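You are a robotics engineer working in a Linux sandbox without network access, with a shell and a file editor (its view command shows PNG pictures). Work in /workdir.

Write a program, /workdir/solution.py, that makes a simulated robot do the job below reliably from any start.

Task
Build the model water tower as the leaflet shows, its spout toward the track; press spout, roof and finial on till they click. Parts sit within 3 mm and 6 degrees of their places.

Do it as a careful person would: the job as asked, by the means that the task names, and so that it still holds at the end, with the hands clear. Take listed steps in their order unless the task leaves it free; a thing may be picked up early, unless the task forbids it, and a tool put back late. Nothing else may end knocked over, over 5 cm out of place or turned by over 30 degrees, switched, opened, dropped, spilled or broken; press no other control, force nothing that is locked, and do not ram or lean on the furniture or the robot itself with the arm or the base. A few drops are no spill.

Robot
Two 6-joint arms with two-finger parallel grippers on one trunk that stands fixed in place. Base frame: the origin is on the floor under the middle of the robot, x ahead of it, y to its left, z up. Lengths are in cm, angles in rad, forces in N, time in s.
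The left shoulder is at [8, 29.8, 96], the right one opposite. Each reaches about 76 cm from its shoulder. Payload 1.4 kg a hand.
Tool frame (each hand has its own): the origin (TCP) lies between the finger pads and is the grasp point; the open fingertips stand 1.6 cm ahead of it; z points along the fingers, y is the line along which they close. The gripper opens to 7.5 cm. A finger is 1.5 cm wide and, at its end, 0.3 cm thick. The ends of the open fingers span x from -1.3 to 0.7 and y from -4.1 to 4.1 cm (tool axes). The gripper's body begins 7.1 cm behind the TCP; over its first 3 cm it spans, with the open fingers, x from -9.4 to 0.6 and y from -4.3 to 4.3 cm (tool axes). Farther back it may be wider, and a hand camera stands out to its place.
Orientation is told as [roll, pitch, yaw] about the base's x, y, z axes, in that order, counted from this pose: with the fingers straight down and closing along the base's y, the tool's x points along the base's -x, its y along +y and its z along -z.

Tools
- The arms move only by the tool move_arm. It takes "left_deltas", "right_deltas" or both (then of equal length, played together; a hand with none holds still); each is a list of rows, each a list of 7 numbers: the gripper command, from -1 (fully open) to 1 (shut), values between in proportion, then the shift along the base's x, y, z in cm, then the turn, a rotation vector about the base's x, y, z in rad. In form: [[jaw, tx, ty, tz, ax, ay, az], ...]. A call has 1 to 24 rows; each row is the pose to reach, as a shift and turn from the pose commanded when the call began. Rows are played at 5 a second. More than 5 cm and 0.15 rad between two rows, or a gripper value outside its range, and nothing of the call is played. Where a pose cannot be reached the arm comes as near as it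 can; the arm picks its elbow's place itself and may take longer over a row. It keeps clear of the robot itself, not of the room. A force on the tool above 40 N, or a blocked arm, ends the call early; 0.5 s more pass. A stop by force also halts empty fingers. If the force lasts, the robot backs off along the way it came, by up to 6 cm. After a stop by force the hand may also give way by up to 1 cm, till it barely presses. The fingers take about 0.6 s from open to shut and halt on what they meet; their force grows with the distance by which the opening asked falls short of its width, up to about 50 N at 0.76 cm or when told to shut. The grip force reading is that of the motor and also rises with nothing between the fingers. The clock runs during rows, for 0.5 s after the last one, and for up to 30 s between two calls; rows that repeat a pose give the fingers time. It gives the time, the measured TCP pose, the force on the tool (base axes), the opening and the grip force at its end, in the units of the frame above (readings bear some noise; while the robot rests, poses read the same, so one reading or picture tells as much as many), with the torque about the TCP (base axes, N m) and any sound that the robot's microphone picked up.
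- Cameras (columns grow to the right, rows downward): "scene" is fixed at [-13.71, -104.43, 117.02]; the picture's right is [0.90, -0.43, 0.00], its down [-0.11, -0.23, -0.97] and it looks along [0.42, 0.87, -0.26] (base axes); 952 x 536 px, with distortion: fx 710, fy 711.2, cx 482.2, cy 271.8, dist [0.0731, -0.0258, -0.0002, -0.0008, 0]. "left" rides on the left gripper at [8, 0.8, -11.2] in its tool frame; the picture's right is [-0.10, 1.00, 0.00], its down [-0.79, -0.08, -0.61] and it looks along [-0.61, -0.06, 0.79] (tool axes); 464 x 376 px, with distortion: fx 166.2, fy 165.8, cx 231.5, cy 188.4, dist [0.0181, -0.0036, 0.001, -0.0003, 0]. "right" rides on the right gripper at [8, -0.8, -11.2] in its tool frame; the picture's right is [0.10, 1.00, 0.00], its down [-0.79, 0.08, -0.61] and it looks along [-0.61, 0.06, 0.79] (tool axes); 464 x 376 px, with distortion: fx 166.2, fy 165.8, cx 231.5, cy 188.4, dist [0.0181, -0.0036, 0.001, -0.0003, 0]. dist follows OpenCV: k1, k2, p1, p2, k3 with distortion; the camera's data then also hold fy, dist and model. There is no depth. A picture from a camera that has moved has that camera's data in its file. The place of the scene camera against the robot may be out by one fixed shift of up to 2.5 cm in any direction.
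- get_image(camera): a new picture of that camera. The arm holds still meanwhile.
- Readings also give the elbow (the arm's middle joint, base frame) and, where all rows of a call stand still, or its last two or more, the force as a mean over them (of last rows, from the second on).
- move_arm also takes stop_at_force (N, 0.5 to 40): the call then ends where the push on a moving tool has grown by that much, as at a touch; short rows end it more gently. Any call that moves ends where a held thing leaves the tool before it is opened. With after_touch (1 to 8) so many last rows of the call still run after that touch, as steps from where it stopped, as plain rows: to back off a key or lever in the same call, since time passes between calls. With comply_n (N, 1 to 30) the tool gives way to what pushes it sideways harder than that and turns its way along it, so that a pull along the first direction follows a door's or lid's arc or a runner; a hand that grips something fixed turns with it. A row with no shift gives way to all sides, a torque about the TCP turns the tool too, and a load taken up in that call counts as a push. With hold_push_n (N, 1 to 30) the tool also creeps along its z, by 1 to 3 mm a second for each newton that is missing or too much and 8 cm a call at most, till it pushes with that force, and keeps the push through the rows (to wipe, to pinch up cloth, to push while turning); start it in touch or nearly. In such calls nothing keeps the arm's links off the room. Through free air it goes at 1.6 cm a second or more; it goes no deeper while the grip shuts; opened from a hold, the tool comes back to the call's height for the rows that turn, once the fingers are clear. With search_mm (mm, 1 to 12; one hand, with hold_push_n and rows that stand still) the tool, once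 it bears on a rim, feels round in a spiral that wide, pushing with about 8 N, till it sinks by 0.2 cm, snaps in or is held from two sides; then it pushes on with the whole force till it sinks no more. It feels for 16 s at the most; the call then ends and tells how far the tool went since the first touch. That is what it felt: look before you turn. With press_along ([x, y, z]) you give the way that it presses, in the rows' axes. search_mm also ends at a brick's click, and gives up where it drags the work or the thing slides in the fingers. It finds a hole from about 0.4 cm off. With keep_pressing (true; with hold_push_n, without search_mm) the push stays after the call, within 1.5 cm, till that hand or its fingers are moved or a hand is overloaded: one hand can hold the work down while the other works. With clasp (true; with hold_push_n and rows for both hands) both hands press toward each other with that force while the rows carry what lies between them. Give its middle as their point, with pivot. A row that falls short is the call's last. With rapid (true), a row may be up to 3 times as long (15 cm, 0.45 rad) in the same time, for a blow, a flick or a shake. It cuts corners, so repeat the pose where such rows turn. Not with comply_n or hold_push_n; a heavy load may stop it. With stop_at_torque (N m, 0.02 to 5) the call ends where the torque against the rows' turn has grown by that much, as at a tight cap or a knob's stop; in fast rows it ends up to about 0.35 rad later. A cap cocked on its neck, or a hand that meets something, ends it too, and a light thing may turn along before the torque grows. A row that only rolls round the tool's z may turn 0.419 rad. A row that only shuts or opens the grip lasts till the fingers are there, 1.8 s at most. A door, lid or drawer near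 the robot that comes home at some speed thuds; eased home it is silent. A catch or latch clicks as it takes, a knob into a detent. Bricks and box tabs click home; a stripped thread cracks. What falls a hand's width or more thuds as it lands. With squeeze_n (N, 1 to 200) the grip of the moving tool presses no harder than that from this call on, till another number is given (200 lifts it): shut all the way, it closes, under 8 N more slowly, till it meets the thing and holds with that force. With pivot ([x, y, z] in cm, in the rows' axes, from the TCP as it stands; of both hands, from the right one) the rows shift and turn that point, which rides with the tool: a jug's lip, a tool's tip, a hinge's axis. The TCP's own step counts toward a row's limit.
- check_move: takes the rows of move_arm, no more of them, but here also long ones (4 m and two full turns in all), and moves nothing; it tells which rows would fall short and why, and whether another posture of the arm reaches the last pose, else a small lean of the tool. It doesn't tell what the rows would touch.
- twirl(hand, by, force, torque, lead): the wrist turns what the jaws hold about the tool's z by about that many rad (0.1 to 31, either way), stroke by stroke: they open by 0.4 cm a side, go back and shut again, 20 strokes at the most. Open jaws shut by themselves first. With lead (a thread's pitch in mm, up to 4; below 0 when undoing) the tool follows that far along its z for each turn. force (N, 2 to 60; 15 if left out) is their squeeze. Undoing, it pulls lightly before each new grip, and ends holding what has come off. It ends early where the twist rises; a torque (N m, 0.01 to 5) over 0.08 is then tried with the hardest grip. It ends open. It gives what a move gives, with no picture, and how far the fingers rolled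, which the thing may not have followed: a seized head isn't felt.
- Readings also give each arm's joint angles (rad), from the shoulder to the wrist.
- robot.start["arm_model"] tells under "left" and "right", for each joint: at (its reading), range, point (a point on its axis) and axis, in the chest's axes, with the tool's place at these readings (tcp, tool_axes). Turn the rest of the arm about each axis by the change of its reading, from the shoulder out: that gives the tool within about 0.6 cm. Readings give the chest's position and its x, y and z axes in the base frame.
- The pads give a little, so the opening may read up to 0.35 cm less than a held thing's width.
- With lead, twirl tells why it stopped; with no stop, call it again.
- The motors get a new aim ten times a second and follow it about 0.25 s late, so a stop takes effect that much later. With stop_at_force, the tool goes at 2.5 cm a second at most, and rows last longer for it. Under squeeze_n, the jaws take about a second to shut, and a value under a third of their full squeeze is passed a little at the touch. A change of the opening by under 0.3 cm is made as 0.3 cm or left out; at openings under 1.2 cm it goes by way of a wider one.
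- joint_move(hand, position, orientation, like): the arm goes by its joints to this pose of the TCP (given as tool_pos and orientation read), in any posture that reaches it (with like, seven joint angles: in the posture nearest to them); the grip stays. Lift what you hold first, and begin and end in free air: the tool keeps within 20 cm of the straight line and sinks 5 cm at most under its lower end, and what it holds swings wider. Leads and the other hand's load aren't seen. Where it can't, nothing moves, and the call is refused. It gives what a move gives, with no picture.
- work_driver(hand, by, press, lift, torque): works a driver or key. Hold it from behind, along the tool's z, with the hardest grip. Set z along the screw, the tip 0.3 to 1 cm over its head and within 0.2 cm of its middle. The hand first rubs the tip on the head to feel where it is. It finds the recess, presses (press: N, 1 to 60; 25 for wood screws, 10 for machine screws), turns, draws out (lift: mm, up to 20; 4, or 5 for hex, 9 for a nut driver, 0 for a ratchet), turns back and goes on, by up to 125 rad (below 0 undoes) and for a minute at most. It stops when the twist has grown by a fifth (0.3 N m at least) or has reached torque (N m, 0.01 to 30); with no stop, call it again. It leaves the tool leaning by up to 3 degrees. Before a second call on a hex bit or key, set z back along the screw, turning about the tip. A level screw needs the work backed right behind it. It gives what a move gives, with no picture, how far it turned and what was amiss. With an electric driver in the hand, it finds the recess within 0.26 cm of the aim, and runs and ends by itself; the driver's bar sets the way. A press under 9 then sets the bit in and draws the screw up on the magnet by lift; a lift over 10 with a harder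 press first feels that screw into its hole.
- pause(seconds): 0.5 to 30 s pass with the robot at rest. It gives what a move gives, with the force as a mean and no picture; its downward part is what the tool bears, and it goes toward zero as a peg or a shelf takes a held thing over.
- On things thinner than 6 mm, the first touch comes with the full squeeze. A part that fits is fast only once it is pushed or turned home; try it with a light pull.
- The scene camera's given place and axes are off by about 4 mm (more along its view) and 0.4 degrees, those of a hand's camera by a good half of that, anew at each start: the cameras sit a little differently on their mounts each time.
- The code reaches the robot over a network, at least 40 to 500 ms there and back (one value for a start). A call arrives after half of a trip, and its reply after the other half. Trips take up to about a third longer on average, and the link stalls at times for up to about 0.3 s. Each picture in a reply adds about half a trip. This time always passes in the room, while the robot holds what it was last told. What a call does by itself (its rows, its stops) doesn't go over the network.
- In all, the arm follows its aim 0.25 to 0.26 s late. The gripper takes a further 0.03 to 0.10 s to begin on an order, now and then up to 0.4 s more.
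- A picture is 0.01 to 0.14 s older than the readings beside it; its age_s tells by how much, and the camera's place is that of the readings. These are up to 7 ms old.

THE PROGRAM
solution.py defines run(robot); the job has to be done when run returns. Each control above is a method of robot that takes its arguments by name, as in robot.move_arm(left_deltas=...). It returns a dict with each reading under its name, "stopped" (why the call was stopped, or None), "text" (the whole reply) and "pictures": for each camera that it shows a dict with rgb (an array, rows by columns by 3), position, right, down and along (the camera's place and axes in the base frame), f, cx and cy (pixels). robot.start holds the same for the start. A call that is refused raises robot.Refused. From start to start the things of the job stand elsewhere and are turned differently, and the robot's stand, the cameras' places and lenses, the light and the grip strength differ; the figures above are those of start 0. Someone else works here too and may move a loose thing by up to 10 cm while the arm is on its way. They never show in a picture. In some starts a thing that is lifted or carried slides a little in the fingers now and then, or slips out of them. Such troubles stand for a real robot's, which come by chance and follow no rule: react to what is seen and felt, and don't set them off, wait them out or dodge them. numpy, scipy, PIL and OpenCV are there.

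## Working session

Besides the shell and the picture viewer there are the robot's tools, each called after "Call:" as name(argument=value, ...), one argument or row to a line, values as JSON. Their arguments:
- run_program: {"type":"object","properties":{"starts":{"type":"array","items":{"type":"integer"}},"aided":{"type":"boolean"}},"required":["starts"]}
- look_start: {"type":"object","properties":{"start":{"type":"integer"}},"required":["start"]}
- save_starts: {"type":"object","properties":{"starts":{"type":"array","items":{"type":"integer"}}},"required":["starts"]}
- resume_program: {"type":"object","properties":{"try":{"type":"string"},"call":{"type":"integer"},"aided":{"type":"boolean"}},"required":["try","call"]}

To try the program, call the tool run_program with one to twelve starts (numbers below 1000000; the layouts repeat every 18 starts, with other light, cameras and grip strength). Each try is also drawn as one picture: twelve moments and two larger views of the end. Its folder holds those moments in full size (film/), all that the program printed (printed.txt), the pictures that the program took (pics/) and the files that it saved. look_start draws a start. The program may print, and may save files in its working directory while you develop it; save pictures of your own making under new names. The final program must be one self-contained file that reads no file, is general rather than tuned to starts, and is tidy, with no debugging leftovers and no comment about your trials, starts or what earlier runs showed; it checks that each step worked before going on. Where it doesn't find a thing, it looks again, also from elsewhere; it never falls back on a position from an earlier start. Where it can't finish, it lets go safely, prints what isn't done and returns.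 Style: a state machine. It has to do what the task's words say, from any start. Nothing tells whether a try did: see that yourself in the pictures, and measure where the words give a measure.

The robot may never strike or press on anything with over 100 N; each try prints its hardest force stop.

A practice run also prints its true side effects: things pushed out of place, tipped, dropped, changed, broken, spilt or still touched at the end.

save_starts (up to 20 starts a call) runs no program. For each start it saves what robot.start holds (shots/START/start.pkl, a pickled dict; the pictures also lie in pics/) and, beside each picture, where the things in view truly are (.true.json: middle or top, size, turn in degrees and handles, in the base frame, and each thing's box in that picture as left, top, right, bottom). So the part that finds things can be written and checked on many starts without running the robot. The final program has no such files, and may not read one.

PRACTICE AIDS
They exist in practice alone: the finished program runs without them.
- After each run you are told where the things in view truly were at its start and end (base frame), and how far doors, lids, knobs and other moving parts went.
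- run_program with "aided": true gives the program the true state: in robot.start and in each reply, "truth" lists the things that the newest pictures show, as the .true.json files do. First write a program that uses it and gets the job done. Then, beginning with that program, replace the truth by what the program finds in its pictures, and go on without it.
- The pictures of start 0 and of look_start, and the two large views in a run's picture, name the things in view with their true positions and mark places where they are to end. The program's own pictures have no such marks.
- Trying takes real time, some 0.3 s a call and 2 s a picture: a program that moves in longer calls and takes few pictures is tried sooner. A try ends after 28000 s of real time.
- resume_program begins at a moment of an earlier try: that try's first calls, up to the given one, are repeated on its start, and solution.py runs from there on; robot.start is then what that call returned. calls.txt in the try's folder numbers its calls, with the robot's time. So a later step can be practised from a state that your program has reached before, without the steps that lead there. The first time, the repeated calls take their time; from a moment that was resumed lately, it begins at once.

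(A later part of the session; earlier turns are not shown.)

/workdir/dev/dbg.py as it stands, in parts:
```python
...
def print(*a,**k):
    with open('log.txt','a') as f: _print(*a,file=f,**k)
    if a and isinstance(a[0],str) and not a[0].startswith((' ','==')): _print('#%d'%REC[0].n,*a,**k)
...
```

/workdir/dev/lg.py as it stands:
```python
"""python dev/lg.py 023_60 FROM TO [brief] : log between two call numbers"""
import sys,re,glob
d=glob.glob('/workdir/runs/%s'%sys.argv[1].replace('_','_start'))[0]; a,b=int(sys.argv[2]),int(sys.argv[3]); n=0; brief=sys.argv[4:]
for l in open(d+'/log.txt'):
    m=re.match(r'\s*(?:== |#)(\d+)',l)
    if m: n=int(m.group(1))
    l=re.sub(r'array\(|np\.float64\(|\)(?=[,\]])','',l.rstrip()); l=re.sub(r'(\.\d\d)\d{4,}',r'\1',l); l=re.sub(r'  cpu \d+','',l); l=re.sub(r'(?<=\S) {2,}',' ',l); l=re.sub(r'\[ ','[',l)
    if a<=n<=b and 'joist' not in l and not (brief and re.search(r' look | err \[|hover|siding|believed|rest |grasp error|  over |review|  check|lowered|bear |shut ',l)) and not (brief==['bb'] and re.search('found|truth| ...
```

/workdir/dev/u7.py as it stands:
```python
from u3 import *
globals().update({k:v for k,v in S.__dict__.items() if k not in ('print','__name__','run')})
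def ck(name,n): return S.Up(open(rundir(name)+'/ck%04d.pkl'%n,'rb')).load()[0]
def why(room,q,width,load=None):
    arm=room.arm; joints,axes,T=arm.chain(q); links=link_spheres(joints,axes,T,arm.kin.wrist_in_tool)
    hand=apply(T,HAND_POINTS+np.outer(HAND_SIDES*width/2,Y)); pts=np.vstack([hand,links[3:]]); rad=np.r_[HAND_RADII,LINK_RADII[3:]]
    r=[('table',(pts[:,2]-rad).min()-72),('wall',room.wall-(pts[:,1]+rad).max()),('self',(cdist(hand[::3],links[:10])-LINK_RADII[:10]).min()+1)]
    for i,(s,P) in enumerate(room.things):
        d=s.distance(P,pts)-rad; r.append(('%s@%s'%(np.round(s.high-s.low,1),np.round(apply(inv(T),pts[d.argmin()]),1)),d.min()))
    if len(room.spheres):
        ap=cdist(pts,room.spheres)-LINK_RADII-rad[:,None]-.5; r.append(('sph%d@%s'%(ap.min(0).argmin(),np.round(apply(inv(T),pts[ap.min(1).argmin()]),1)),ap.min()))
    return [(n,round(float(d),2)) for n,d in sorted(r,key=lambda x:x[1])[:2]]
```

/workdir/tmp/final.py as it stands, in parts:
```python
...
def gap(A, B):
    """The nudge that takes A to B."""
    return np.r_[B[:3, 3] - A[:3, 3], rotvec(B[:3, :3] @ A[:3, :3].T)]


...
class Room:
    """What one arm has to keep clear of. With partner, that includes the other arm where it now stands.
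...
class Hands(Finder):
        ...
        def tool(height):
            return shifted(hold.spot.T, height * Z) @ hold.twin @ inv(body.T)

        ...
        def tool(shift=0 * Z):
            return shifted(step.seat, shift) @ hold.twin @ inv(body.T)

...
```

```bash
cd /workdir && sed -n 140,305p src/f_move.py; sed -n 605,625p runs/043_start206/calls.txt; sed -n 715,730p runs/043_start206/log.txt | cut -c1-400
```

```text
        for sound in re.findall(r"\b(?:snap|pop)\b", reply["text"].partition("heard")[2]):
            self.hear(arm, sound)
        if arm.load and (arm.width < arm.load_width - 0.4 or arm.width < 0.04):
            body = arm.load
            self.let_go(body)
            if not body.base:
                self.lose(body)
            raise Missing(body)
        if reply["stopped"]:
            raise Trouble("the %s arm was stopped: %s" % (arm.name, reply["stopped"]))

    def command(self, arm, T):
        """The pose that the motors should read for the tool to be truly at T."""
        q = arm.joints(T, -0.02)
        if q is None:
            raise Trouble("the %s arm cannot reach there" % arm.name)
        return arm.kin.forward(q)

    def straight(self, arm, T, fastest=1.0):
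        start, goal = arm.sent, self.command(arm, T)
        self.send(arm, eased(lambda s: between(start, goal, s), fastest))

    def set_jaws(self, arm, opening, **options):
        arm.opening = min(opening, OPEN)
        self.send(arm, [arm.sent] * 3, **options)

    def load_of(self, arm):
        return (arm.load.part, arm.load.T) if arm.load else None

    def run_joints(self, arm, route, opening):
        """Runs the joints through the route, setting the opening on its last leg; tells whether the tool arrived."""
        for a, b in zip(route, route[1:]):
            if b is route[-1] and opening is not None:
                arm.opening = min(opening, OPEN)
            rows = 1 + int(np.abs(b - a).max() / 0.14)
            self.send(arm, eased(lambda s: arm.kin.forward(a + (b - a) * s), 3.0 if arm.load else 4.0, rows))
            if arm.lags:
                self.send(arm, [arm.sent] * 4)
            if arm.lags:
                print("   FELL SHORT", arm.name, arm.q, gap(arm.read, arm.sent), arm.robot.last[-300:])  #DBG
                arm.sent = arm.read
                return False
        return True

    def travel(self, arm, T, opening=None, ask=True):
        """Takes the tool to T along a clear way; with ask, the other arm steps aside if it must."""
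        goal, load, other = arm.joints(T, -0.02), self.load_of(arm), self.other(arm)
        if goal is None:
            raise Trouble("the %s arm cannot reach there" % arm.name)
        width, room = max(arm.width, opening or 0), Room(self, arm)
        if width > arm.width + 0.5 and room.clearance(arm.q, width) < 1.5 and room.clearance(goal, arm.width) > 1:
            self.travel(arm, T, None, ask)
            return self.set_jaws(arm, opening)
        alone = Room(self, arm, partner=False).clearance(goal, width, load)
        hemmed = ask and not other.load and room.clearance(goal, width, load) < min(1.0, alone - 0.01)
        route = None if hemmed else room.path(arm.q, goal, width, load, self.rng)
        if route is None or not self.run_joints(arm, route, opening):
            if not ask:
                raise Trouble("there is no clear way for the %s arm" % arm.name)
            self.park(other, False)
            self.travel(arm, T, opening, False)

    def park(self, arm, ask=True):
        T = pose(HAND_DOWN, [29, 31 * arm.side, 100])
        if norm(gap(arm.tool, T)) > 2:
            self.travel(arm, T, None, ask)

    def hold_up(self, arm):
        """Takes the held body to a near place in free air, where the other hand can see between the fingers."""
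        room, load, start = Room(self, arm, partner=False), self.load_of(arm), arm.tool
        x, y = start[0, 3], np.clip(start[1, 3], -16, 16)
        tools = [pose(rot(turn * Z) @ start[:3, :3], place) for turn in np.arange(-3, 4) / 2
                 for place in itertools.product((x, x - 9), (y, y - 11, y + 11), (83, 89, 95))]

        def cost(T):
            hidden = abs(T[:3, 1] @ unit(self.other(arm).foot[:3, 3] - T[:3, 3]))
            return norm(gap(start, T) * [1, 1, 1, 3, 3, 3]) + 40 * hidden / arm.load.shape.radius

        for T in sorted(tools, key=cost):
            if arm.slack(T) > 0.1 and room.clearance(arm.joints(T), arm.width, load) > 4:
                return self.travel(arm, T)

    def approach(self, arm, T, bodies, opening=None):
        """On a long way to T, halts short of it to see that the bodies have not been moved meanwhile."""
        halt = shifted(backed(T, 5), 3 * Z)
        q, width = arm.joints(halt, 0.03), max(arm.width, opening or 0)
        far = norm(arm.tool[:3, 3] - T[:3, 3]) > 6
        if far and q is not None and Room(self, arm).clearance(q, width, self.load_of(arm)) > 1.5:
            self.travel(arm, halt, opening)
            self.expect([arm], bodies)

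    def expect(self, arms, bodies):
        """Looks, and makes sure that the bodies are there; the footing stands for all that is built on it."""
        built = [body for body in bodies if body in self.stack(self.footing)]
        views = self.look(arms, [self.footing] * bool(built) + bodies)
        for body in [self.footing] * bool(built) + [body for body in bodies if body not in built]:
            if self.absent(views, body):
                raise Trouble("the %s has slid in the fingers" % body.name) if body.holder else Missing(body)
        return views

    # -- where to look from
    def promise(self, arm, camera, body, anchors, point):
        """The information that the arm's camera is likely to give, from the pose camera, on a nudge of the body
        about point: against the anchors, if there are any."""
        view, other = copy.copy(arm.lens), self.other(arm)
        view.T = camera
        hands = [(hand_shape(round(other.width, 1), True), other.tool, 0.3),
                 (hand_shape(round(arm.width, 1) if arm.load else OPEN), camera @ inv(arm.mount), 0.12)]
        infos = [Edges(view, each.shape, each.pose, self.scene([each]), hands).promise(each.pose, point)
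                 + 0.01 * np.eye(6) for each in [body] + anchors]
        return np.linalg.inv(np.linalg.inv(infos[0]) + np.linalg.inv(sum(infos[1:]))) if anchors else infos[0]

    def viewpoint(self, room, body, anchors, point, cameras, rises):
        """A tool pose, clear in the room, whose view from one of these rises above the level best adds to
        what the cameras (pairs of arm and pose) tell of the body near point."""
        arm, options, axis = room.arm, [], body.pose[:3, 2]
        known = np.linalg.inv(spread(0.3, 0.1)) + sum(self.promise(*each, body, anchors, point) for each in cameras)
        known[3:, 3:] += 1e4 * body.part.round * np.outer(axis, axis)
        weights = np.array([1, 1, 0.5, 2, 2, 2])
        for azimuth, rise in itertools.product(np.arange(16) * np.pi / 8, rises):
            ray, info = rot(Z * azimuth) @ rot(Y * rise) @ X, None
            turns = [rot(ray * roll) @ turn_onto([0, -0.42, 1], ray) for roll in np.arange(8) * np.pi / 4]
            for reach in (16, 20, 25, 32):
                tools = np.array([pose(R, point - ray * reach) for R in turns]) @ inv(arm.mount)
                tools = tools[arm.slack(tools) > 0.1]
                if len(tools) and info is None:
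                    info = self.promise(arm, pose(turns[0], point - ray * 20), body, anchors, point)
                for T in tools:
                    doubt = weights @ np.linalg.inv(known + info * (20 / reach) ** 3).diagonal()
                    options.append((math.log(doubt) + 0.003 * norm((arm.joints(T) - arm.q) * JOINT_SWEEP), T))
        options.sort(key=lambda option: option[0])
        return next((T for _, T in options if room.clearance(arm.joints(T), OPEN) > 2.0), None)

    def close_view(self, body, views, rises, focus=(), anchors=(), floor=TABLE_Z):
        """The view that adds most to these views of the body, by the nearest free hand, which keeps above floor."""
        cameras = [(view.arm, view.T) for view in views]
        for arm in sorted(self.arms, key=lambda arm: norm(body.centre - arm.foot[:3, 3])):
            room = Room(self, arm, partner=bool(self.other(arm).load))
            room.floor = floor
            T = None if arm.load else self.viewpoint(room, body, list(anchors), body.centre, cameras, rises)
            if T is not None:
                self.travel(arm, T, OPEN)
                return self.look([arm], focus)[0]
        raise Trouble("no hand can get a close look at the %s" % body.name)

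    def overview(self, shaken):
        """Views of the whole table from above; with shaken, from somewhat other places."""
        views = []
        for arm, (outer, inner) in zip(self.arms, ((32, 10), (-30, -8))):
            self.park(self.other(arm))
            for x, y, lean in ((35, outer, 0), (47, outer, 0.35), (47, inner, 0.35), (35, inner, 0)):
                yaw = 0.6 * math.atan2(y - arm.foot[1, 3], x - arm.foot[0, 3])
                T = pose(rot(Z * yaw) @ rot(-Y * lean) @ HAND_DOWN, [x, y, 90])
                T = nudged(T, shaken * self.rng.uniform([-5, -7, 0, -0.2, -0.1, -0.5], [1, 7, 3, 0.2, 0.1, 0.5]))
                room, load = Room(self, arm), self.load_of(arm)
                for place in (shifted(T, up * Z) for up in (0, 3, 6, 9, 12)):
                    q = arm.joints(place, 0.03)
                    if q is not None and room.clearance(q, OPEN, load) > 2.5:
                        self.travel(arm, place, None if load else OPEN)
                        views.append(self.photograph(arm))
                        break
        return views
605 1227.0 s move_arm
606 1228.7 s move_arm
607 1231.5 s move_arm
608 1232.1 s get_image
609 1234.0 s move_arm
610 1237.6 s move_arm
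611 1251.3 s move_arm
612 1254.0 s move_arm
613 1255.9 s move_arm
614 1257.4 s move_arm
615 1259.5 s move_arm
616 1261.0 s move_arm
617 1262.7 s move_arm
618 1265.3 s move_arm
619 1270.1 s move_arm
620 1272.0 s move_arm
621 1273.6 s move_arm
622 1275.5 s move_arm
623 1277.0 s move_arm
624 1278.4 s move_arm
625 1280.0 s move_arm
         ladder err [0.67 0.37 0.19] y-21 t0
== 608 EXAMINE ladder  cpu 266 mem 483/483
examine: there is no clear way for the left arm
== 610 RECOVER ladder  cpu 273 mem 484/484
== 610 CHOOSE ladder  cpu 273 mem 484/484
== 610 EXAMINE ladder  cpu 273 mem 484/484
   FELL SHORT left [ 1.255  1.187  0.755 -0.011  2.762  0.365] [ 0.399 -1.165  3.395 -0.132 -0.042 -0.012] th: 7.38
right_grasp_force: 0.2
right_joint angles: [-0.042, 0.038, 0.0, 1.695, 1.337, 1.627, -0.04]
right_elbow: [8.99, -30.1, 122.39]
left joints allow a turn about the tool's z of: [0.349, -1.571]
chest position: [-0.01, -0.0, 96.01]
chest axes: [[1.0, 0.0, 0.0], [0.0, 1.0, 0.0], [0.0, 0.0, 1.0]]
examine: there is no clear way for the left arm
== 613 RECOVER ladder  cpu 276 mem 484/484
   #619 TEXT right joints allow a turn about the tool's z of: [0.175, -0.349]
```

```bash
cd /workdir && cat src/e_world.py
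```

```text
from d_parts import *
from contextlib import contextmanager, suppress


class Trouble(Exception):
    """A step did not go as planned; the state machine decides what comes next."""


class Outdated(Trouble):
    """Things lie a little otherwise than the plan assumed."""


class Missing(Trouble):
    """A body is not where it was."""

    def __init__(self, body):
        super().__init__("the %s is not where it was" % body.name)


# ----------------------------------------------------------------------------
# An arm: its readings, its commands, and where it truly is
# ----------------------------------------------------------------------------
OFFSETS, BASE, PLAY, MOUNT = (slice(i, i + 6) for i in range(0, 24, 6))
JOINT_PLAY = np.array([0.0022, 0.0015, 0.0015, 0.002, 0.003, 0.003])


class Arm:
    """The readings come from the motors. error holds the estimate of what lies between them and the truth:
    joint offsets, a nudge of the arm's foot, the joints' play since the last move, and a nudge of the camera."""

    def __init__(self, robot, name, first):
        start = robot.start
        self.robot, self.name, self.slot = robot, name, np.arange(first, first + 24)
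        self.side = 1 if name == "left" else -1
        chest = pose(np.array(start["chest axes"]).T, start["chest position"])
        self.kin = Kinematics(start["arm_model"][name], chest)
        self.foot = pose(None, self.kin.points[0])
        self.error = np.zeros(24)
        self.load, self.load_width, self.opening = None, 0.0, OPEN
        self.sent = pose(from_rpy(start[name + "_orientation"]), start[name + "_tool_pos"])
        self.lens = View(start["pictures"][name])
        self.mount = inv(self.sent) @ self.lens.T
        self.take(start)
        self.rested = self.q

    @property
    def lags(self):
        miss = gap(self.read, self.sent)
        return norm(miss[:3]) > 1.5 or norm(miss[3:]) > 0.06

    @property
    def blocked(self):
        """Whether the tool is held off its command in a way that its own weight does not explain."""
        miss = gap(self.sent, self.read)
        print("      miss", miss) if norm(miss[:3]) > 0.35 or norm(miss[3:]) > 0.02 else 0  #DBG
        return miss[2] > 0.5 or norm(miss[:2]) > 0.7 or norm(miss[3:]) > 0.05

    def take(self, reply):
        reading = {key[len(self.name) + 1:]: value for key, value in reply.items() if key.startswith(self.name)}
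        self.width, self.force = reading["grip_width"], np.array(reading["force"])
        self.q = np.array(reading["joint angles"])[REAL_JOINTS]
        self.reads(pose(from_rpy(reading["orientation"]), reading["tool_pos"]))

    def reads(self, T):
        q = self.kin.inverse(T)
        self.read, self.q = T, self.q if np.isnan(q).any() else q
        self.refresh()

    def refresh(self):
        self.base = nudged(self.foot, self.error[BASE]) @ inv(self.foot)
        self.tool = self.chain(self.q + self.error[PLAY])[2]
        self.camera = self.tool @ nudged(self.mount, self.error[MOUNT])

    def chain(self, q):
        """The true places of the joints' points and axes and of the tool when the joints read q."""
        points, axes, T = self.kin.chain(q + self.error[OFFSETS])
        return apply(self.base, points), axes @ self.base[:3, :3].T, self.base @ T

    def joints(self, T, slack=0.0):
        """What the joints must read for the tool to be truly at T; None where that leaves less slack."""
        q = self.kin.inverse(inv(self.base) @ T) - self.error[OFFSETS]
        return q if self.kin.slack(q) >= slack else None

    def slack(self, T):
        return self.kin.slack(self.kin.inverse(inv(self.base) @ T) - self.error[OFFSETS])

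    def rates(self, point):
        """How the errors nudge a frame at point that rides on the tool."""
        points, axes, _ = self.chain(self.q)
        joints = np.vstack([np.cross(axes, point - points).T, axes.T])
        return np.hstack([joints, carry(point - self.foot[:3, 3]), joints, np.zeros((6, 6))])

    def play(self, poses, **options):
        """Sends poses (as the motors should read them) as rows; gives the last reply."""
        jaw = float(np.clip(1 - 2 * self.opening / OPEN, -1, 1))
        for i in range(0, len(poses), 24):
            rows = [[jaw] + gap(self.sent, T).tolist() for T in poses[i:i + 24]]
            reply = self.robot.move_arm(**{self.name + "_deltas": rows}, **options)
            self.take(reply)
            self.sent = poses[i:i + 24][-1]
            if reply["stopped"]:
                self.sent = self.read
                break
        return reply

    def photograph(self):
        picture = self.robot.get_image(camera=self.name)["pictures"][self.name]
        view = View(picture)
        self.reads(view.T @ inv(self.mount))
        view.arm, view.T = self, self.camera
        return view


# ----------------------------------------------------------------------------
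# The world: one Kalman filter over both arms' errors and all bodies' poses
# ----------------------------------------------------------------------------
SLID = spread([0.3, 0.3, 0.01], [0.001, 0.001, 0.04])
BUMPED = spread([0.5, 0.5, 0.2], [0.08, 0.08, 0.12])
SLIPPED = spread([0.25, 0.03, 0.25], [0.012, 0.08, 0.012])
ROCKED = spread([0.2, 0.2, 0.12], 0.04)
IN_SLOT = spread(0.1, 0.02)


class Body:
    """One thing. T is its pose in the room, or in the tool's frame while an arm holds it; None until it is found.
    base is the body that it is plugged into, and with which it moves. decoys are places where it was sought in vain,
    visited the poses from which it was taken, failed the holds on it that went wrong.
    riders are the bodies that are plugged into it while it is held or sought, each with its pose in this one's frame.
    """

    def __init__(self, part, first):
        self.part, self.shape, self.name = part, part.shape, part.name
        self.slot = np.arange(first, first + 6)
        self.T = self.holder = self.base = None
        self.decoys, self.visited, self.failed, self.riders = [], [], [], []

    @property
    def pose(self):
        return self.holder.tool @ self.T if self.holder else self.T

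    @property
    def centre(self):
        return apply(self.pose, self.shape.centre)

    @property
    def leeway(self):
        """How it may have moved, if it is not seen where it was. What stands in a slot can only rock in it,
        and the spout only tilt and turn on its peg."""
        if self.base and not self.holder and self.part in (BENT, LADDER, SPOUT):
            play = spread([0.03, 0.03, 0.1], 0.05) if self.part is SPOUT else spread(0.02, 0.004)
            rocking, about_foot = np.r_[0, 0, 0, self.T[:3, 0]], carry(self.centre - self.T[:3, 3])
            return about_foot @ (0.04 ** 2 * np.outer(rocking, rocking) + play) @ about_foot.T
        return SLIPPED if self.holder else ROCKED if self.base else BUMPED if self.part.pinches else SLID


class World:
    gains = []  #DBG
    def __init__(self, robot):
        self.rng = np.random.default_rng(0)
        self.arms = [Arm(robot, "left", 0), Arm(robot, "right", 24)]
        kit = [FOOTING, TRESTLE_RACK, TANK_RACK, LEAFLET, CASING, BENT, BENT, PLATFORM, SPOUT, TANK, ROOF, FINIAL,
               LADDER]
        self.bodies = [Body(part, 48 + 6 * i) for i, part in enumerate(kit)]
        self.footing, self.trestle_rack, self.tank_rack, self.leaflet = self.bodies[:4]
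        self.landmarks, self.parts = self.bodies[:3], self.bodies[4:]
        self.bents, self.platform = self.bodies[5:7], self.bodies[7]
        self.cov = np.zeros((48 + 6 * len(kit),) * 2)
        for arm in self.arms:
            sigma = np.r_[0.015, 0.015, 0.02, 0.05, 0.04, 0.04, [1.2] * 3, [0.003] * 3, JOINT_PLAY,
                          [0.22] * 3, [0.003] * 3]
            self.cov[arm.slot, arm.slot] = sigma ** 2
            self.correct(self.tool_rates(arm, arm.tool[:3, 3]), np.diag([2.5] * 3 + [0] * 3), np.zeros(6))

    def other(self, arm):
        return self.arms[arm is self.arms[0]]

    def known(self, but=()):
        return [body for body in self.bodies if body.T is not None and body not in but]

    # -- the filter
    def tool_rates(self, arm, point):
        H = np.zeros((6, len(self.cov)))
        H[:, arm.slot] = arm.rates(point)
        return H

    def camera_rates(self, arm, point):
        H = self.tool_rates(arm, point)
        H[:, arm.slot[MOUNT]] = carry(point - arm.camera[:3, 3]) @ turned(arm.tool[:3, :3])
        return H

    def body_rates(self, body, point):
        H = self.tool_rates(body.holder, point) if body.holder else np.zeros((6, len(self.cov)))
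        parent = body.holder.tool[:3, :3] if body.holder else np.eye(3)
        H[:, body.slot] = carry(point - body.pose[:3, 3]) @ turned(parent)
        return H

    def correct(self, H, info, pull):
        """Takes in evidence whose cost is 0.5 z' info z - pull' z, where z is H times the state's correction."""
        PH = self.cov @ H.T
        gain = PH @ np.linalg.inv(np.eye(6) + info @ H @ PH)
        change = gain @ pull
        self.cov -= gain @ info @ PH.T
        self.cov = (self.cov + self.cov.T) / 2
        for arm in self.arms:
            arm.error += change[arm.slot]
            arm.refresh()
        for body in self.known():
            body.T = nudged(body.T, change[body.slot])

    def snapshot(self):
        return self.cov.copy(), [arm.error.copy() for arm in self.arms], [(body.T, body.base) for body in self.bodies]

    def restore(self, snapshot):
        self.cov = snapshot[0].copy()
        for arm, error in zip(self.arms, snapshot[1]):
            arm.error = error.copy()
            arm.refresh()
        for body, state in zip(self.bodies, snapshot[2]):
            body.T, body.base = state

    def rewrite(self, slot, H, noise):
        """The errors in slot become H times the state, plus noise."""
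        rows = H @ self.cov
        corner = rows @ H.T + noise
        self.cov[slot, :], self.cov[:, slot] = rows, rows.T
        self.cov[np.ix_(slot, slot)] = corner

    def reseat(self, arm):
        """The joints sit anew in their play."""
        arm.error[PLAY] = 0
        arm.refresh()
        self.rewrite(arm.slot[PLAY], np.zeros((6, len(self.cov))), np.diag(JOINT_PLAY) ** 2)

    def moved(self, arm):
        """With a move the joints' offsets drift, the more the farther it goes, and what is held may creep."""
        self.reseat(arm)
        self.cov[arm.slot[OFFSETS], arm.slot[OFFSETS]] += 0.0003 ** 2 + JOINT_PLAY ** 2 * norm(arm.q - arm.rested)
        arm.rested = arm.q
        if arm.load:
            self.loosen(arm.load, SLIPPED / 200)

    def stack(self, body):
        """The body with all that is plugged into it."""
        return [body] + [rider for other in self.known() if other.base is body and not other.holder
                         for rider in self.stack(other)]

    def loosen(self, body, cov):
        """The body's stack may have moved by a nudge with this spread (about its middle, in its parent's axes)."""
        about = apply(body.T, body.shape.centre)
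        G = np.zeros((len(self.cov), 6))
        for rider in self.stack(body):
            G[rider.slot] = carry(rider.T[:3, 3] - about)
            if rider.part.round:
                G[rider.slot[3:]] -= np.outer(rider.T[:3, 2], rider.T[:3, 2]) @ G[rider.slot[3:]]
        self.cov += G @ cov @ G.T

    def sway(self, by):
        """The bents may have rocked in their slots, which shifts the platform with all on it by so much."""
        across, along = self.footing.T[:3, :2].T
        G = np.zeros(len(self.cov))
        for bent in self.bents if self.platform.base and not self.platform.holder else []:
            G[bent.slot[3:]] = -across / BENT_HEIGHT
            for rider in self.stack(self.platform):
                G[rider.slot[:3]] = along
        self.cov += by ** 2 * np.outer(G, G)

    @property
    def lean(self):
        """How far the platform has been shifted that way."""
        return apply(inv(self.footing.T), self.platform.pose[:3, 3])[1] if self.platform.base else 0.0

    def put(self, body, T, cov, holder=None):
        """Starts the body's estimate afresh."""
        if body.holder:
            body.holder.load = None
        body.T, body.holder, body.base = T, holder, None
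        if holder:
            holder.load, holder.load_width = body, holder.width
        self.rewrite(body.slot, np.zeros((6, len(self.cov))), 0)
        self.loosen(body, cov)

    def plug(self, body, base, T, cov):
        """Starts the body's estimate afresh, as plugged into base at the pose T."""
        self.put(body, T, spread(0, 0))
        self.rewrite(body.slot, self.body_rates(base, T[:3, 3]), 0)
        self.loosen(body, cov)
        body.base = base

    def stow_riders(self, body):
        """What is plugged into the body goes along with it unseen, till it is put back in its place on it."""
        body.riders = [(rider, inv(body.T) @ rider.T) for rider in self.stack(body)[1:]]
        for rider, _ in body.riders:
            rider.T = None

    def place_riders(self, body):
        for rider, T in body.riders:
            self.plug(rider, rider.base, body.T @ T, spread(0.05, 0.01))

    def let_go(self, body):
        self.rewrite(body.slot, self.body_rates(body, body.pose[:3, 3]), 0)
        body.T, body.holder.load, body.holder = body.pose, None, None
        self.place_riders(body)

    def lose(self, body):
        for each in self.stack(body):
            each.T = each.base = None

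    def tie(self, body, base, T, cov):
        """Takes in that the body lies at the pose T within the spread cov, as seen from base (None: the room)."""
        point = body.pose[:3, 3]
        H = self.body_rates(body, point) - (self.body_rates(base, point) if base else 0)
        info = np.linalg.inv(cov)
        self.correct(H, info, info @ gap(body.pose, T))

    def reframe(self, body, change):
        """Moves the body's frame by a change that leaves its shape where it is."""
        H = np.zeros((6, len(self.cov)))
        H[:, body.slot] = carry((body.T @ change - body.T)[:3, 3])
        self.rewrite(body.slot, H, 0)
        body.T = body.T @ change

    # -- pictures
    def hands(self, viewer):
        """The grippers as things that hide others: shape, pose, and how much to allow around them."""
        return [(hand_shape(round(arm.width, 1), arm is not viewer), arm.tool, 0.12 if arm is viewer else 0.3)
                for arm in self.arms]

    def postures(self):
        return {arm: (arm.q, arm.width) for arm in self.arms}

    def photograph(self, arm):
        view = arm.photograph()
        view.postures, view.fits = self.postures(), {}
        return view

    @contextmanager
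    def supposing(self, postures):
        """For a while, reckons with the arms at these joint readings and openings."""
        def assume(wanted):
            for arm, (q, width) in wanted.items():
                if norm(q - arm.q) > 0.002:
                    arm.q, arm.width = q, width
                    self.reseat(arm)

        present = self.postures()
        assume(postures)
        try:
            yield
        finally:
            assume(present)

    @contextmanager
    def recalling(self, view):
        """For a while, reckons with the arms as they stood when the view was taken."""
        with self.supposing(view.postures):
            view.T = view.arm.camera
            yield

    def scene(self, but=()):
        return [(body.shape, body.pose) for body in self.known(but)]

    def outline(self, view, body):
        return Edges(view, body.shape, body.pose, self.scene([body]), self.hands(view.arm))

    def absorb(self, view, H, fit, prior):
        """Takes in a fit, less sharp than it claims: beside the edges' bias,
        the filter is only nearly linear while the joints' offsets are still in doubt."""
        doubt = self.cov.diagonal()[view.arm.slot[OFFSETS]].sum()
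        soften = np.linalg.inv(np.eye(6) + fit.info @ fit.edges.bias(fit.T, fit.T[:3, 3], 2 * doubt))
        self.correct(H, soften @ fit.info, soften @ (fit.pull + fit.info @ gap(prior, fit.T)))

    def measure_fingers(self, view):
        arm = view.arm
        H = self.tool_rates(arm, arm.tool[:3, 3]) - self.camera_rates(arm, arm.tool[:3, 3])
        view.T = arm.camera
        fit = Fit(view, hand_shape(arm.width), arm.tool, H @ self.cov @ H.T, [], [], self.rng)
        if fit.match > 0.7:
            self.absorb(view, H, fit, arm.tool)

    def sighting(self, view, body, point):
        """How the errors nudge the body about point as the view's camera sees it, and that nudge's covariance."""
        H = self.body_rates(body, point) - self.camera_rates(view.arm, point)
        pixel = norm(body.centre - view.T[:3, 3]) / view.focal[0]
        return H, H @ self.cov @ H.T + spread(0.25 * pixel, 0.25 * pixel / body.shape.radius)

    def measure(self, view, body, hint=None):
        """Fits the body to the view, and takes the fit in if it is good."""
        with self.recalling(view):
            T = body.pose
            H, cov = self.sighting(view, body, T[:3, 3])
            fit = Fit(view, body.shape, T, cov, self.scene([body]), self.hands(view.arm), self.rng, hint)
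            if fit.good or (body.holder and fit.glimpsed):
                self.absorb(view, H, fit, T)
        return fit

    def follow(self, views, body):
        """Measures the body in the views. Where they agree poorly with it, searches all of them at once
        for a better pose within its leeway, and then farther out."""
        before = self.snapshot()
        fits = [self.measure(view, body) for view in views]
        for farther, content in ((1, 0.7), (3, 0.45)):
            count = sum(fit.count for fit in fits)
            if count < 8 or all(fit.count < 8 or (fit.match > content and fit.surprise < 8 * farther) for fit in fits):
                break
            kept, outlines = self.snapshot(), []
            self.restore(before)
            self.loosen(body, body.leeway * farther ** 2)
            for view in views:
                with self.recalling(view):
                    outlines.append(self.outline(view, body))
                    cov = self.sighting(view, body, body.pose[:3, 3])[1]
            hint = search_pose(outlines, body.pose, cov, self.rng), spread(0.04, 0.04 / body.shape.radius)
            moved = [self.measure(view, body, hint) for view in views]
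            gain = sum(fit.worth for fit in moved) - sum(fit.worth for fit in fits)
            self.gains.append((body.name, farther, round(gain, 1), round(count), round(overall(fits), 2), round(overall(moved), 2), round(norm(hint[0][:3, 3] - before[2][self.bodies.index(body)][0][:3, 3]), 2) if not body.holder else 0))  #DBG
            if overall(moved) > 0.5 and gain > (1.5 + 0.04 * count) * (farther + 0.5 * bool(body.holder)):
                fits = moved
                self.gains[-1] += ("TAKEN",)  #DBG
            else:
                self.restore(kept)
        for view, fit in zip(views, fits):
            view.fits[body] = fit

    def look(self, arms, focus=()):
        """Views by these arms' cameras, in which the nearest landmarks and the bodies in focus are followed."""
        views = [self.photograph(arm) for arm in arms]
        landmarks = sorted(self.landmarks, key=lambda body: norm(body.centre - arms[-1].tool[:3, 3]))
        self.gains = []  #DBG
        for body in dict.fromkeys(landmarks[:2] + list(focus)):
            self.follow(views, body)
        return views

    def absent(self, views, body):
        """Whether the body's edges should be in plain sight in the views, and are not there;
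        the fewer they are, the more of them must be amiss."""
        fits = [view.fits[body] for view in views]
        count = sum(fit.count for fit in fits)
        return count > 10 and not seen(views, body) and overall(fits) < 0.33 - 2.2 / count


def seen(views, body):
    return any(view.fits[body].good for view in views)
```

```bash
cd /workdir/dev && export OMP_NUM_THREADS=1 && ls ../runs/043_start206/film ../runs/043_start206 | tr '\n' ' ' | cut -c1-1500; cat > u15.py <<'E'
from u7 import *
for n in (590,608,610,613,620,622,627,629,644,646,651):
    try: w=ck('043_206',n)
    except Exception as e: print(n,'none'); continue
    for a in w.arms:
        print(n,a.name,a.q.round(2),a.tool[:3,3].round(1),a.tool[:3,2].round(2),'sent',gap(a.read,a.sent).round(2),why(Room(w,a,[a.load]),a.q,a.width))
E
python u15.py
```

```text
../runs/043_start206: calls.txt ck0000.pkl ck0020.pkl ck0025.pkl ck0040.pkl ck0050.pkl ck0056.pkl ck0071.pkl ck0088.pkl ck0091.pkl ck0093.pkl ck0099.pkl ck0113.pkl ck0136.pkl ck0139.pkl ck0141.pkl ck0147.pkl ck0161.pkl ck0192.pkl ck0195.pkl ck0197.pkl ck0202.pkl ck0216.pkl ck0240.pkl ck0246.pkl ck0248.pkl ck0254.pkl ck0267.pkl ck0274.pkl ck0284.pkl ck0290.pkl ck0302.pkl ck0352.pkl ck0361.pkl ck0363.pkl ck0365.pkl ck0402.pkl ck0404.pkl ck0410.pkl ck0423.pkl ck0444.pkl ck0450.pkl ck0452.pkl ck0461.pkl ck0472.pkl ck0492.pkl ck0497.pkl ck0506.pkl ck0508.pkl ck0513.pkl ck0524.pkl ck0546.pkl ck0552.pkl ck0554.pkl ck0570.pkl ck0575.pkl ck0581.pkl ck0585.pkl ck0590.pkl ck0608.pkl ck0610.pkl ck0613.pkl ck0620.pkl ck0622.pkl ck0627.pkl ck0629.pkl ck0644.pkl ck0651.pkl ck0660.pkl ck0667.pkl ck0674.pkl ck0677.pkl ck0684.pkl ck0698.pkl ck0706.pkl ck0791.pkl ck0794.pkl ck0796.pkl film film.png log.txt o pics printed.txt solution.py truth.pkl  ../runs/043_start206/film: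 00_0s.png 01_69s.png 02_115s.png 03_178s.png 04_249s.png 05_345s.png 06_560s.png 07_798s.png 08_1044s.png 09_1220s.png 10_1434s.png 11_1650s.png 
590 left [ 0.35  0.31  1.83  0.13  0.82 -0.19] [46.   4.1 95. ] [ 0.27 -0.8  -0.53] sent [ 0.11  0.1  -0.17 -0.    0.    0.  ] [('[5.9 5.9 3.5]@[0.6 3.8 1.5]', 4.03), ('[1.3 1.3 2.4]@[0.6 3.8 1.5]', 4.08)]
590 right [-0.41  1.16  1.07  1.3   0.71  0.02] [ 45.5 -33.6  80.6] [ 0.05  0.78 -0.63] sent [-0.09  0.21  0.11  0.01 -0.   -0.  ] [('table', 2.87), ('[19.  22.   1.6]@[-0.6 -3.7  1.5]', 3.7)]
608 left [ 0.87  1.02  1.4  -0.82  0.89 -0.01] [ 42.1 -26.8  87.6] [ 0.05 -0.99 -0.1 ] sent [-0.07  0.01  0.22 -0.   -0.   -0.  ] [('[19.  22.   1.6]@[  9.9   1.6 -10.6]', 4.72), ('[19.3 13.9 21.5]@[-5.8 -3.1 -4.6]', 5.78)]
608 right [-0.41  1.16  1.07  1.3   0.71  0.02] [ 45.5 -33.5  80.6] [ 0.05  0.78 -0.63] sent [-0.09  0.21  0.11  0.01 -0.   -0.  ] [('table', 2.86), ('[19.  22.   1.6]@[-0.6 -3.7  1.5]', 3.68)]
610 left [ 0.87  1.02  1.4  -0.82  0.89 -0.01] [ 42.1 -26.8  87.6] [ 0.05 -0.99 -0.1 ] sent [-0.07  0.01  0.22 -0.   -0.   -0.  ] [('[19.  22.   1.6]@[  9.9   1.6 -10.6]', 4.72), ('[19.3 13.9 21.5]@[-4.3 -3.3 -4.6]', 5.63)]
610 right [-0.03  0.05  1.7   1.41  1.53 -0.03] [ 29.2 -30.9  99.8] [-0.  0. -1.] sent [-0.27 -0.04  0.16 -0.   -0.   -0.  ] [('self', 5.87), ('[19.3  8.8 21.5]@[-6.4  5.5 -3.5]', 6.1)]
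613 left [ 1.26  1.19  0.75 -0.01  2.76  0.36] [ 41.6 -25.7  91.8] [ 0.99  0.01 -0.15] sent [0. 0. 0. 0. 0. 0.] [('[19.3 13.9 21.5]@[ -9.7  -1.7 -16.6]', -2.18), ('sph12@[ -9.7  -1.7 -16.6]', 6.45)]
613 right [-0.03  0.05  1.7   1.41  1.53 -0.03] [ 29.2 -30.9  99.8] [-0.  0. -1.] sent [-0.27 -0.04  0.16 -0.   -0.   -0.  ] [('sph14@[ 0.7  2.4 -4.7]', -2.83), ('[19.3  8.8 21.5]@[0.6 3.7 1.5]', -1.88)]
620 left [1.25 1.2  0.68 0.08 2.77 0.37] [ 41.9 -25.4  92.7] [ 0.99  0.02 -0.16] sent [-0.27 -0.24  0.59 -0.02 -0.01 -0.01] [('[19.3 13.9 21.5]@[ -9.7  -1.7 -16.6]', -1.21), ('sph12@[ -9.7  -1.7 -16.6]', 6.27)]
620 right [-0.05  0.04  1.69  1.34  1.67 -0.07] [ 31.1 -33.9 100.4] [ 0.09 -0.13 -0.99] sent [0. 0. 0. 0. 0. 0.] [('sph14@[ 0.7  4.4 -4.7]', -2.05), ('[19.3  8.8 21.5]@[-5.   5.3 -3. ]', -0.12)]
622 left [1.25 1.2  0.68 0.08 2.77 0.37] [ 41.9 -25.4  92.7] [ 0.99  0.02 -0.16] sent [-0.27 -0.24  0.59 -0.02 -0.01 -0.01] [('[19.3 13.8 21.5]@[ -9.7  -1.7 -16.6]', -1.39), ('sph12@[ -9.7  -1.7 -16.6]', 5.9)]
622 right [-0.04  0.04  1.7   1.35  1.65 -0.05] [ 30.8 -33.2 100. ] [ 0.07 -0.11 -0.99] sent [0. 0. 0. 0. 0. 0.] [('sph14@[ 0.7  4.4 -4.7]', -2.14), ('[19.3  8.8 21.5]@[-5.   5.3 -3. ]', -0.54)]
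627 left [1.25 1.2  0.69 0.09 2.81 0.41] [ 42.  -24.8  92.6] [ 0.99  0.06 -0.14] sent [-0.11 -0.58  1.73  0.02  0.01 -0.04] [('[19.3 13.8 21.5]@[ -9.7  -1.9 -16.6]', -1.38), ('sph12@[ -9.7  -1.9 -16.6]', 6.25)]
627 right [-0.04  0.04  1.7   1.35  1.65 -0.06] [ 30.9 -33.2 100. ] [ 0.07 -0.11 -0.99] sent [-0.23  0.29  3.49 -0.    0.   -0.  ] [('sph14@[ 0.7  4.4 -4.7]', -2.2), ('[19.3  8.8 21.5]@[-5.   5.3 -3. ]', -0.25)]
629 left [1.25 1.2  0.69 0.09 2.81 0.41] [ 42.  -24.8  92.6] [ 0.99  0.06 -0.14] sent [-0.11 -0.58  1.73  0.02  0.01 -0.04] [('[19.3 13.8 21.5]@[ -9.7  -1.9 -16.6]', -1.38), ('sph12@[ -9.7  -1.9 -16.6]', 6.24)]
629 right [-0.04  0.04  1.7   1.35  1.65 -0.06] [ 30.9 -33.2 100. ] [ 0.07 -0.11 -0.99] sent [0. 0. 0. 0. 0. 0.] [('sph14@[ 0.7  4.4 -4.7]', -2.2), ('[19.3  8.8 21.5]@[-5.   5.3 -3. ]', -0.26)]
644 left [-0.05 -0.04  1.81  1.26  1.59  0.01] [28.9 31.1 98.9] [ 0.01  0.02 -1.  ] sent [ 0.07 -0.1   1.04 -0.02  0.02 -0.03] [('self', 6.05), ('[38.5 84.  11.5]@[0.6 0.1 1.5]', 15.38)]
644 right [-0.02  0.03  1.72  1.48  1.44 -0.01] [ 27.1 -29.  100.2] [-0.07  0.1  -0.99] sent [0. 0. 0. 0. 0. 0.] [('self', 5.56), ('[38.5 84.  11.5]@[ 0.6 -3.7  1.5]', 15.0)]
646 none
651 left [-0.03 -0.07  2.04  1.11  1.62  1.06] [28.9 27.  93.9] [-0.03  0.05 -1.  ] sent [ 0.01 -0.16  1.   -0.02 -0.02 -0.03] [('[19.3 13.9 21.5]@[  9.9  -1.6 -10.6]', 2.16), ('self', 6.91)]
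651 right [ 1.06  0.23  2.25 -0.38  1.   -1.84] [23.8 14.5 94.9] [-0.1   0.9  -0.44] sent [-0.13  0.07 -0.07  0.01 -0.01  0.  ] [('[ 2.   0.8 12.8]@[-0.6  3.7  1.5]', 2.15), ('[19.3  8.8 21.5]@[ 0.6 -5.6 -3.3]', 2.98)]
```

View /workdir/runs/043_start206/film.png

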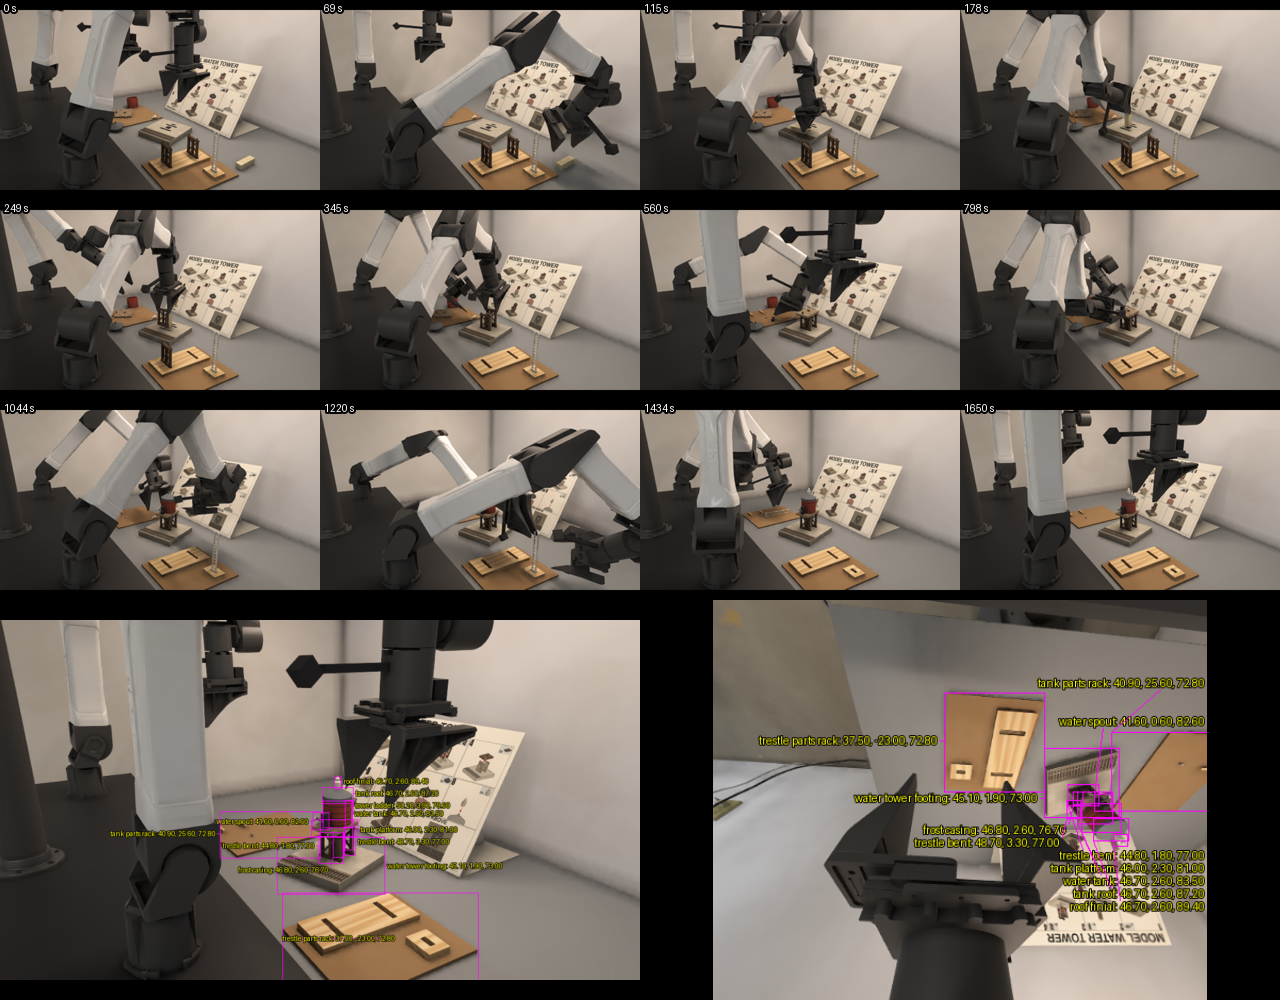

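```bash
cd /workdir && python dev/lg.py 043_210 30 300 | grep -E "^==|hover|over|home|seen|err|fit:|plan" | cut -c1-150 | awk 'NR<=75'
```

```text
         casing err [0.17 -0.04 -0.03] y61 t0
         casing err [0.16 -0.06 -0.03] y61 t0
         casing err [0.16 -0.06 -0.02] y61 t0
         ('frost casing', 1, 5.1, 73, 0.65, 0.76, 0.2, 'TAKEN') casing err [0.08 0.03 -0.15] y61 t0
         casing err [0.03 0.03 -0.14] y61 t0
  grasp error [0.007 0.001 0.037 0.003 -0.013 -0. ]
         casing err [0.08 0.06 0.01] y65 t0
== 42 PLAN frost casing mem 289/338
   plan [('right', [40.8, -31.8, 81.1], [0.57, -0.18, -0.8 ], 1.9, None, ('right', [55.9, -4.4, 79.3], [0.53, 0.06, -0.84], 1.9, 3.59] 0.19
== 42 FIT frost casing mem 289/338
         casing err [-0.09 0.08 -0.06] y90 t4
         ('frost casing', 1, 8.1, 87, 0.7, 0.75, 0, 'TAKEN') casing err [-0.09 -0.04 0.02] y89 t5
         casing err [-0.06 -0.05 0.02] y92 t0
         casing err [-0.02 -0.09 -0.08] y93 t1
         casing err [-0.01 -0.06 -0.05] y93 t0
  hover [0. 0.] [0.007 0.092 1.12 0. 0.002 0.004]
         casing err [-0.06 0. 0.06] y93 t0
  hover [0. 0.] [0.082 0.155 1.022 0.001 -0.007 0.001]
         casing err [-0.05 -0.03 0.03] y93 t0
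  hover [0. 0.] [-0.014 0.015 0.996 -0. -0.005 0. ]
     over 0.15 sunk -0.02 [-2.6 -1.1 1.9]
     over 0.4 sunk -0.02 [0.1 1.1 4.1]
     over 0.7 sunk 0.02 [-0.8 -0.3 5.3]
         casing err [-0.05 0.01 0.08] y93 t0
  hover [0.04 0. ] [-0.033 0.07 1.05 0.004 0.002 0.002]
     over 0.15 sunk -0.06 [-0.2 0.7 1.2]
     over 0.4 sunk 0.00 [-3. -0.9 5. ]
     over 0.7 sunk 0.09 [-5.3 -2.3 8.3]
         casing err [-0.04 -0.05 0.07] y93 t0
  hover [0.04 -0.04] [-0.02 0.005 1.034 0.003 0.001 0. ]
     over 0.15 sunk -0.07 [-0.8 0.7 2.7]
     over 0.4 sunk 0.01 [0.9 0.4 5.3]
     over 0.7 sunk 0.11 [-4.7 -1.4 8. ]
         casing err [-0.1 0.02 0.09] y93 t0
  hover [0.08 -0.04] [0.022 -0.036 1.051 0. 0.001 0.003]
     over 0.15 sunk -0.05 [-2.2 -0.7 2.4]
     over 0.4 sunk 0.02 [-4.9 -2.4 5.9]
     over 0.7 sunk 0.12 [-2. -0.5 10.3]
         casing err [-0.03 0.06 0.11] y93 t0
         casing err [-0.1 0.1 0.05] y93 t0
         casing err [-0.05 -0.1 -0.02] y93 t0
         casing err [-0.03 -0.04 0.06] y93 t0
  hover [0.16 0.04] [0.282 0.119 1.023 0.003 0.002 0. ]
         casing err [-0.06 -0.11 0.09] y93 t0
  hover [0.16 0.04] [0.153 0.043 1.054 0.003 0.002 -0.002]
     over 0.15 sunk -0.03 [-1.9 -0.8 1.4]
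     over 0.4 sunk 0.01 [1.3 1.5 4.4]
     over 0.7 sunk 0.08 [-1.4 -1.4 7.5]
         casing err [0.01 -0.05 0.06] y93 t0
  hover [-0.12 -0.08] [-0.049 -0.002 1.022 0. -0.005 -0. ]
         casing err [0.02 -0.06 0.1 ] y93 t0
  hover [-0.12 -0.08] [-0.166 -0.125 0.961 -0.002 0.001 -0.001]
     over 0.15 sunk -0.10 [-0.5 0.3 0.7]
     over 0.4 sunk 0.06 [0. 0.5 3.7]
     over 0.7 sunk 0.13 [0.7 1.3 7.5]
         casing err [0.02 -0.02 0.06] y93 t0
  hover [0.08 -0.12] [0.165 -0.082 1.127 -0.001 -0.006 -0. ]
     over 0.15 sunk -0.03 [0.4 1. 1.9]
     over 0.4 sunk 0.03 [-1.2 0.4 4.7]
     over 0.7 sunk 0.05 [-1.1 -0.9 5.2]
         casing err [0.07 -0.01 0.09] y93 t0
  hover [-0.16 0.04] [-0.226 0.038 1.151 0. 0.005 -0. ]
     over 0.15 sunk -0.04 [-3.1 -1.3 2.8]
     over 0.4 sunk 0.02 [-0.3 0. 5.4]
     over 0.7 sunk 0.05 [0.3 0.7 9.2]
         casing err [0.08 -0.04 0.01] y93 t0
         casing err [0.07 -0.04 -0.01] y93 t0
         casing err [0.07 0. -0.04] y93 t0
         casing err [0.08 -0.02 -0.02] y93 t0
  hover [0.04 0.16] [0.104 0.127 1.047 0.001 -0.001 -0.001]
     over 0.15 sunk -0.02 [-2.8 -1.2 2.5]
     over 0.4 sunk 0.01 [-4.6 -1.9 3.9]
     over 0.7 sunk 0.11 [-5.2 -1.9 6.9]
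         casing err [0.03 0.02 0.07] y92 t0
  hover [-0.04 -0.12] [0.033 -0.127 1.032 0.004 0.006 -0.001]
```

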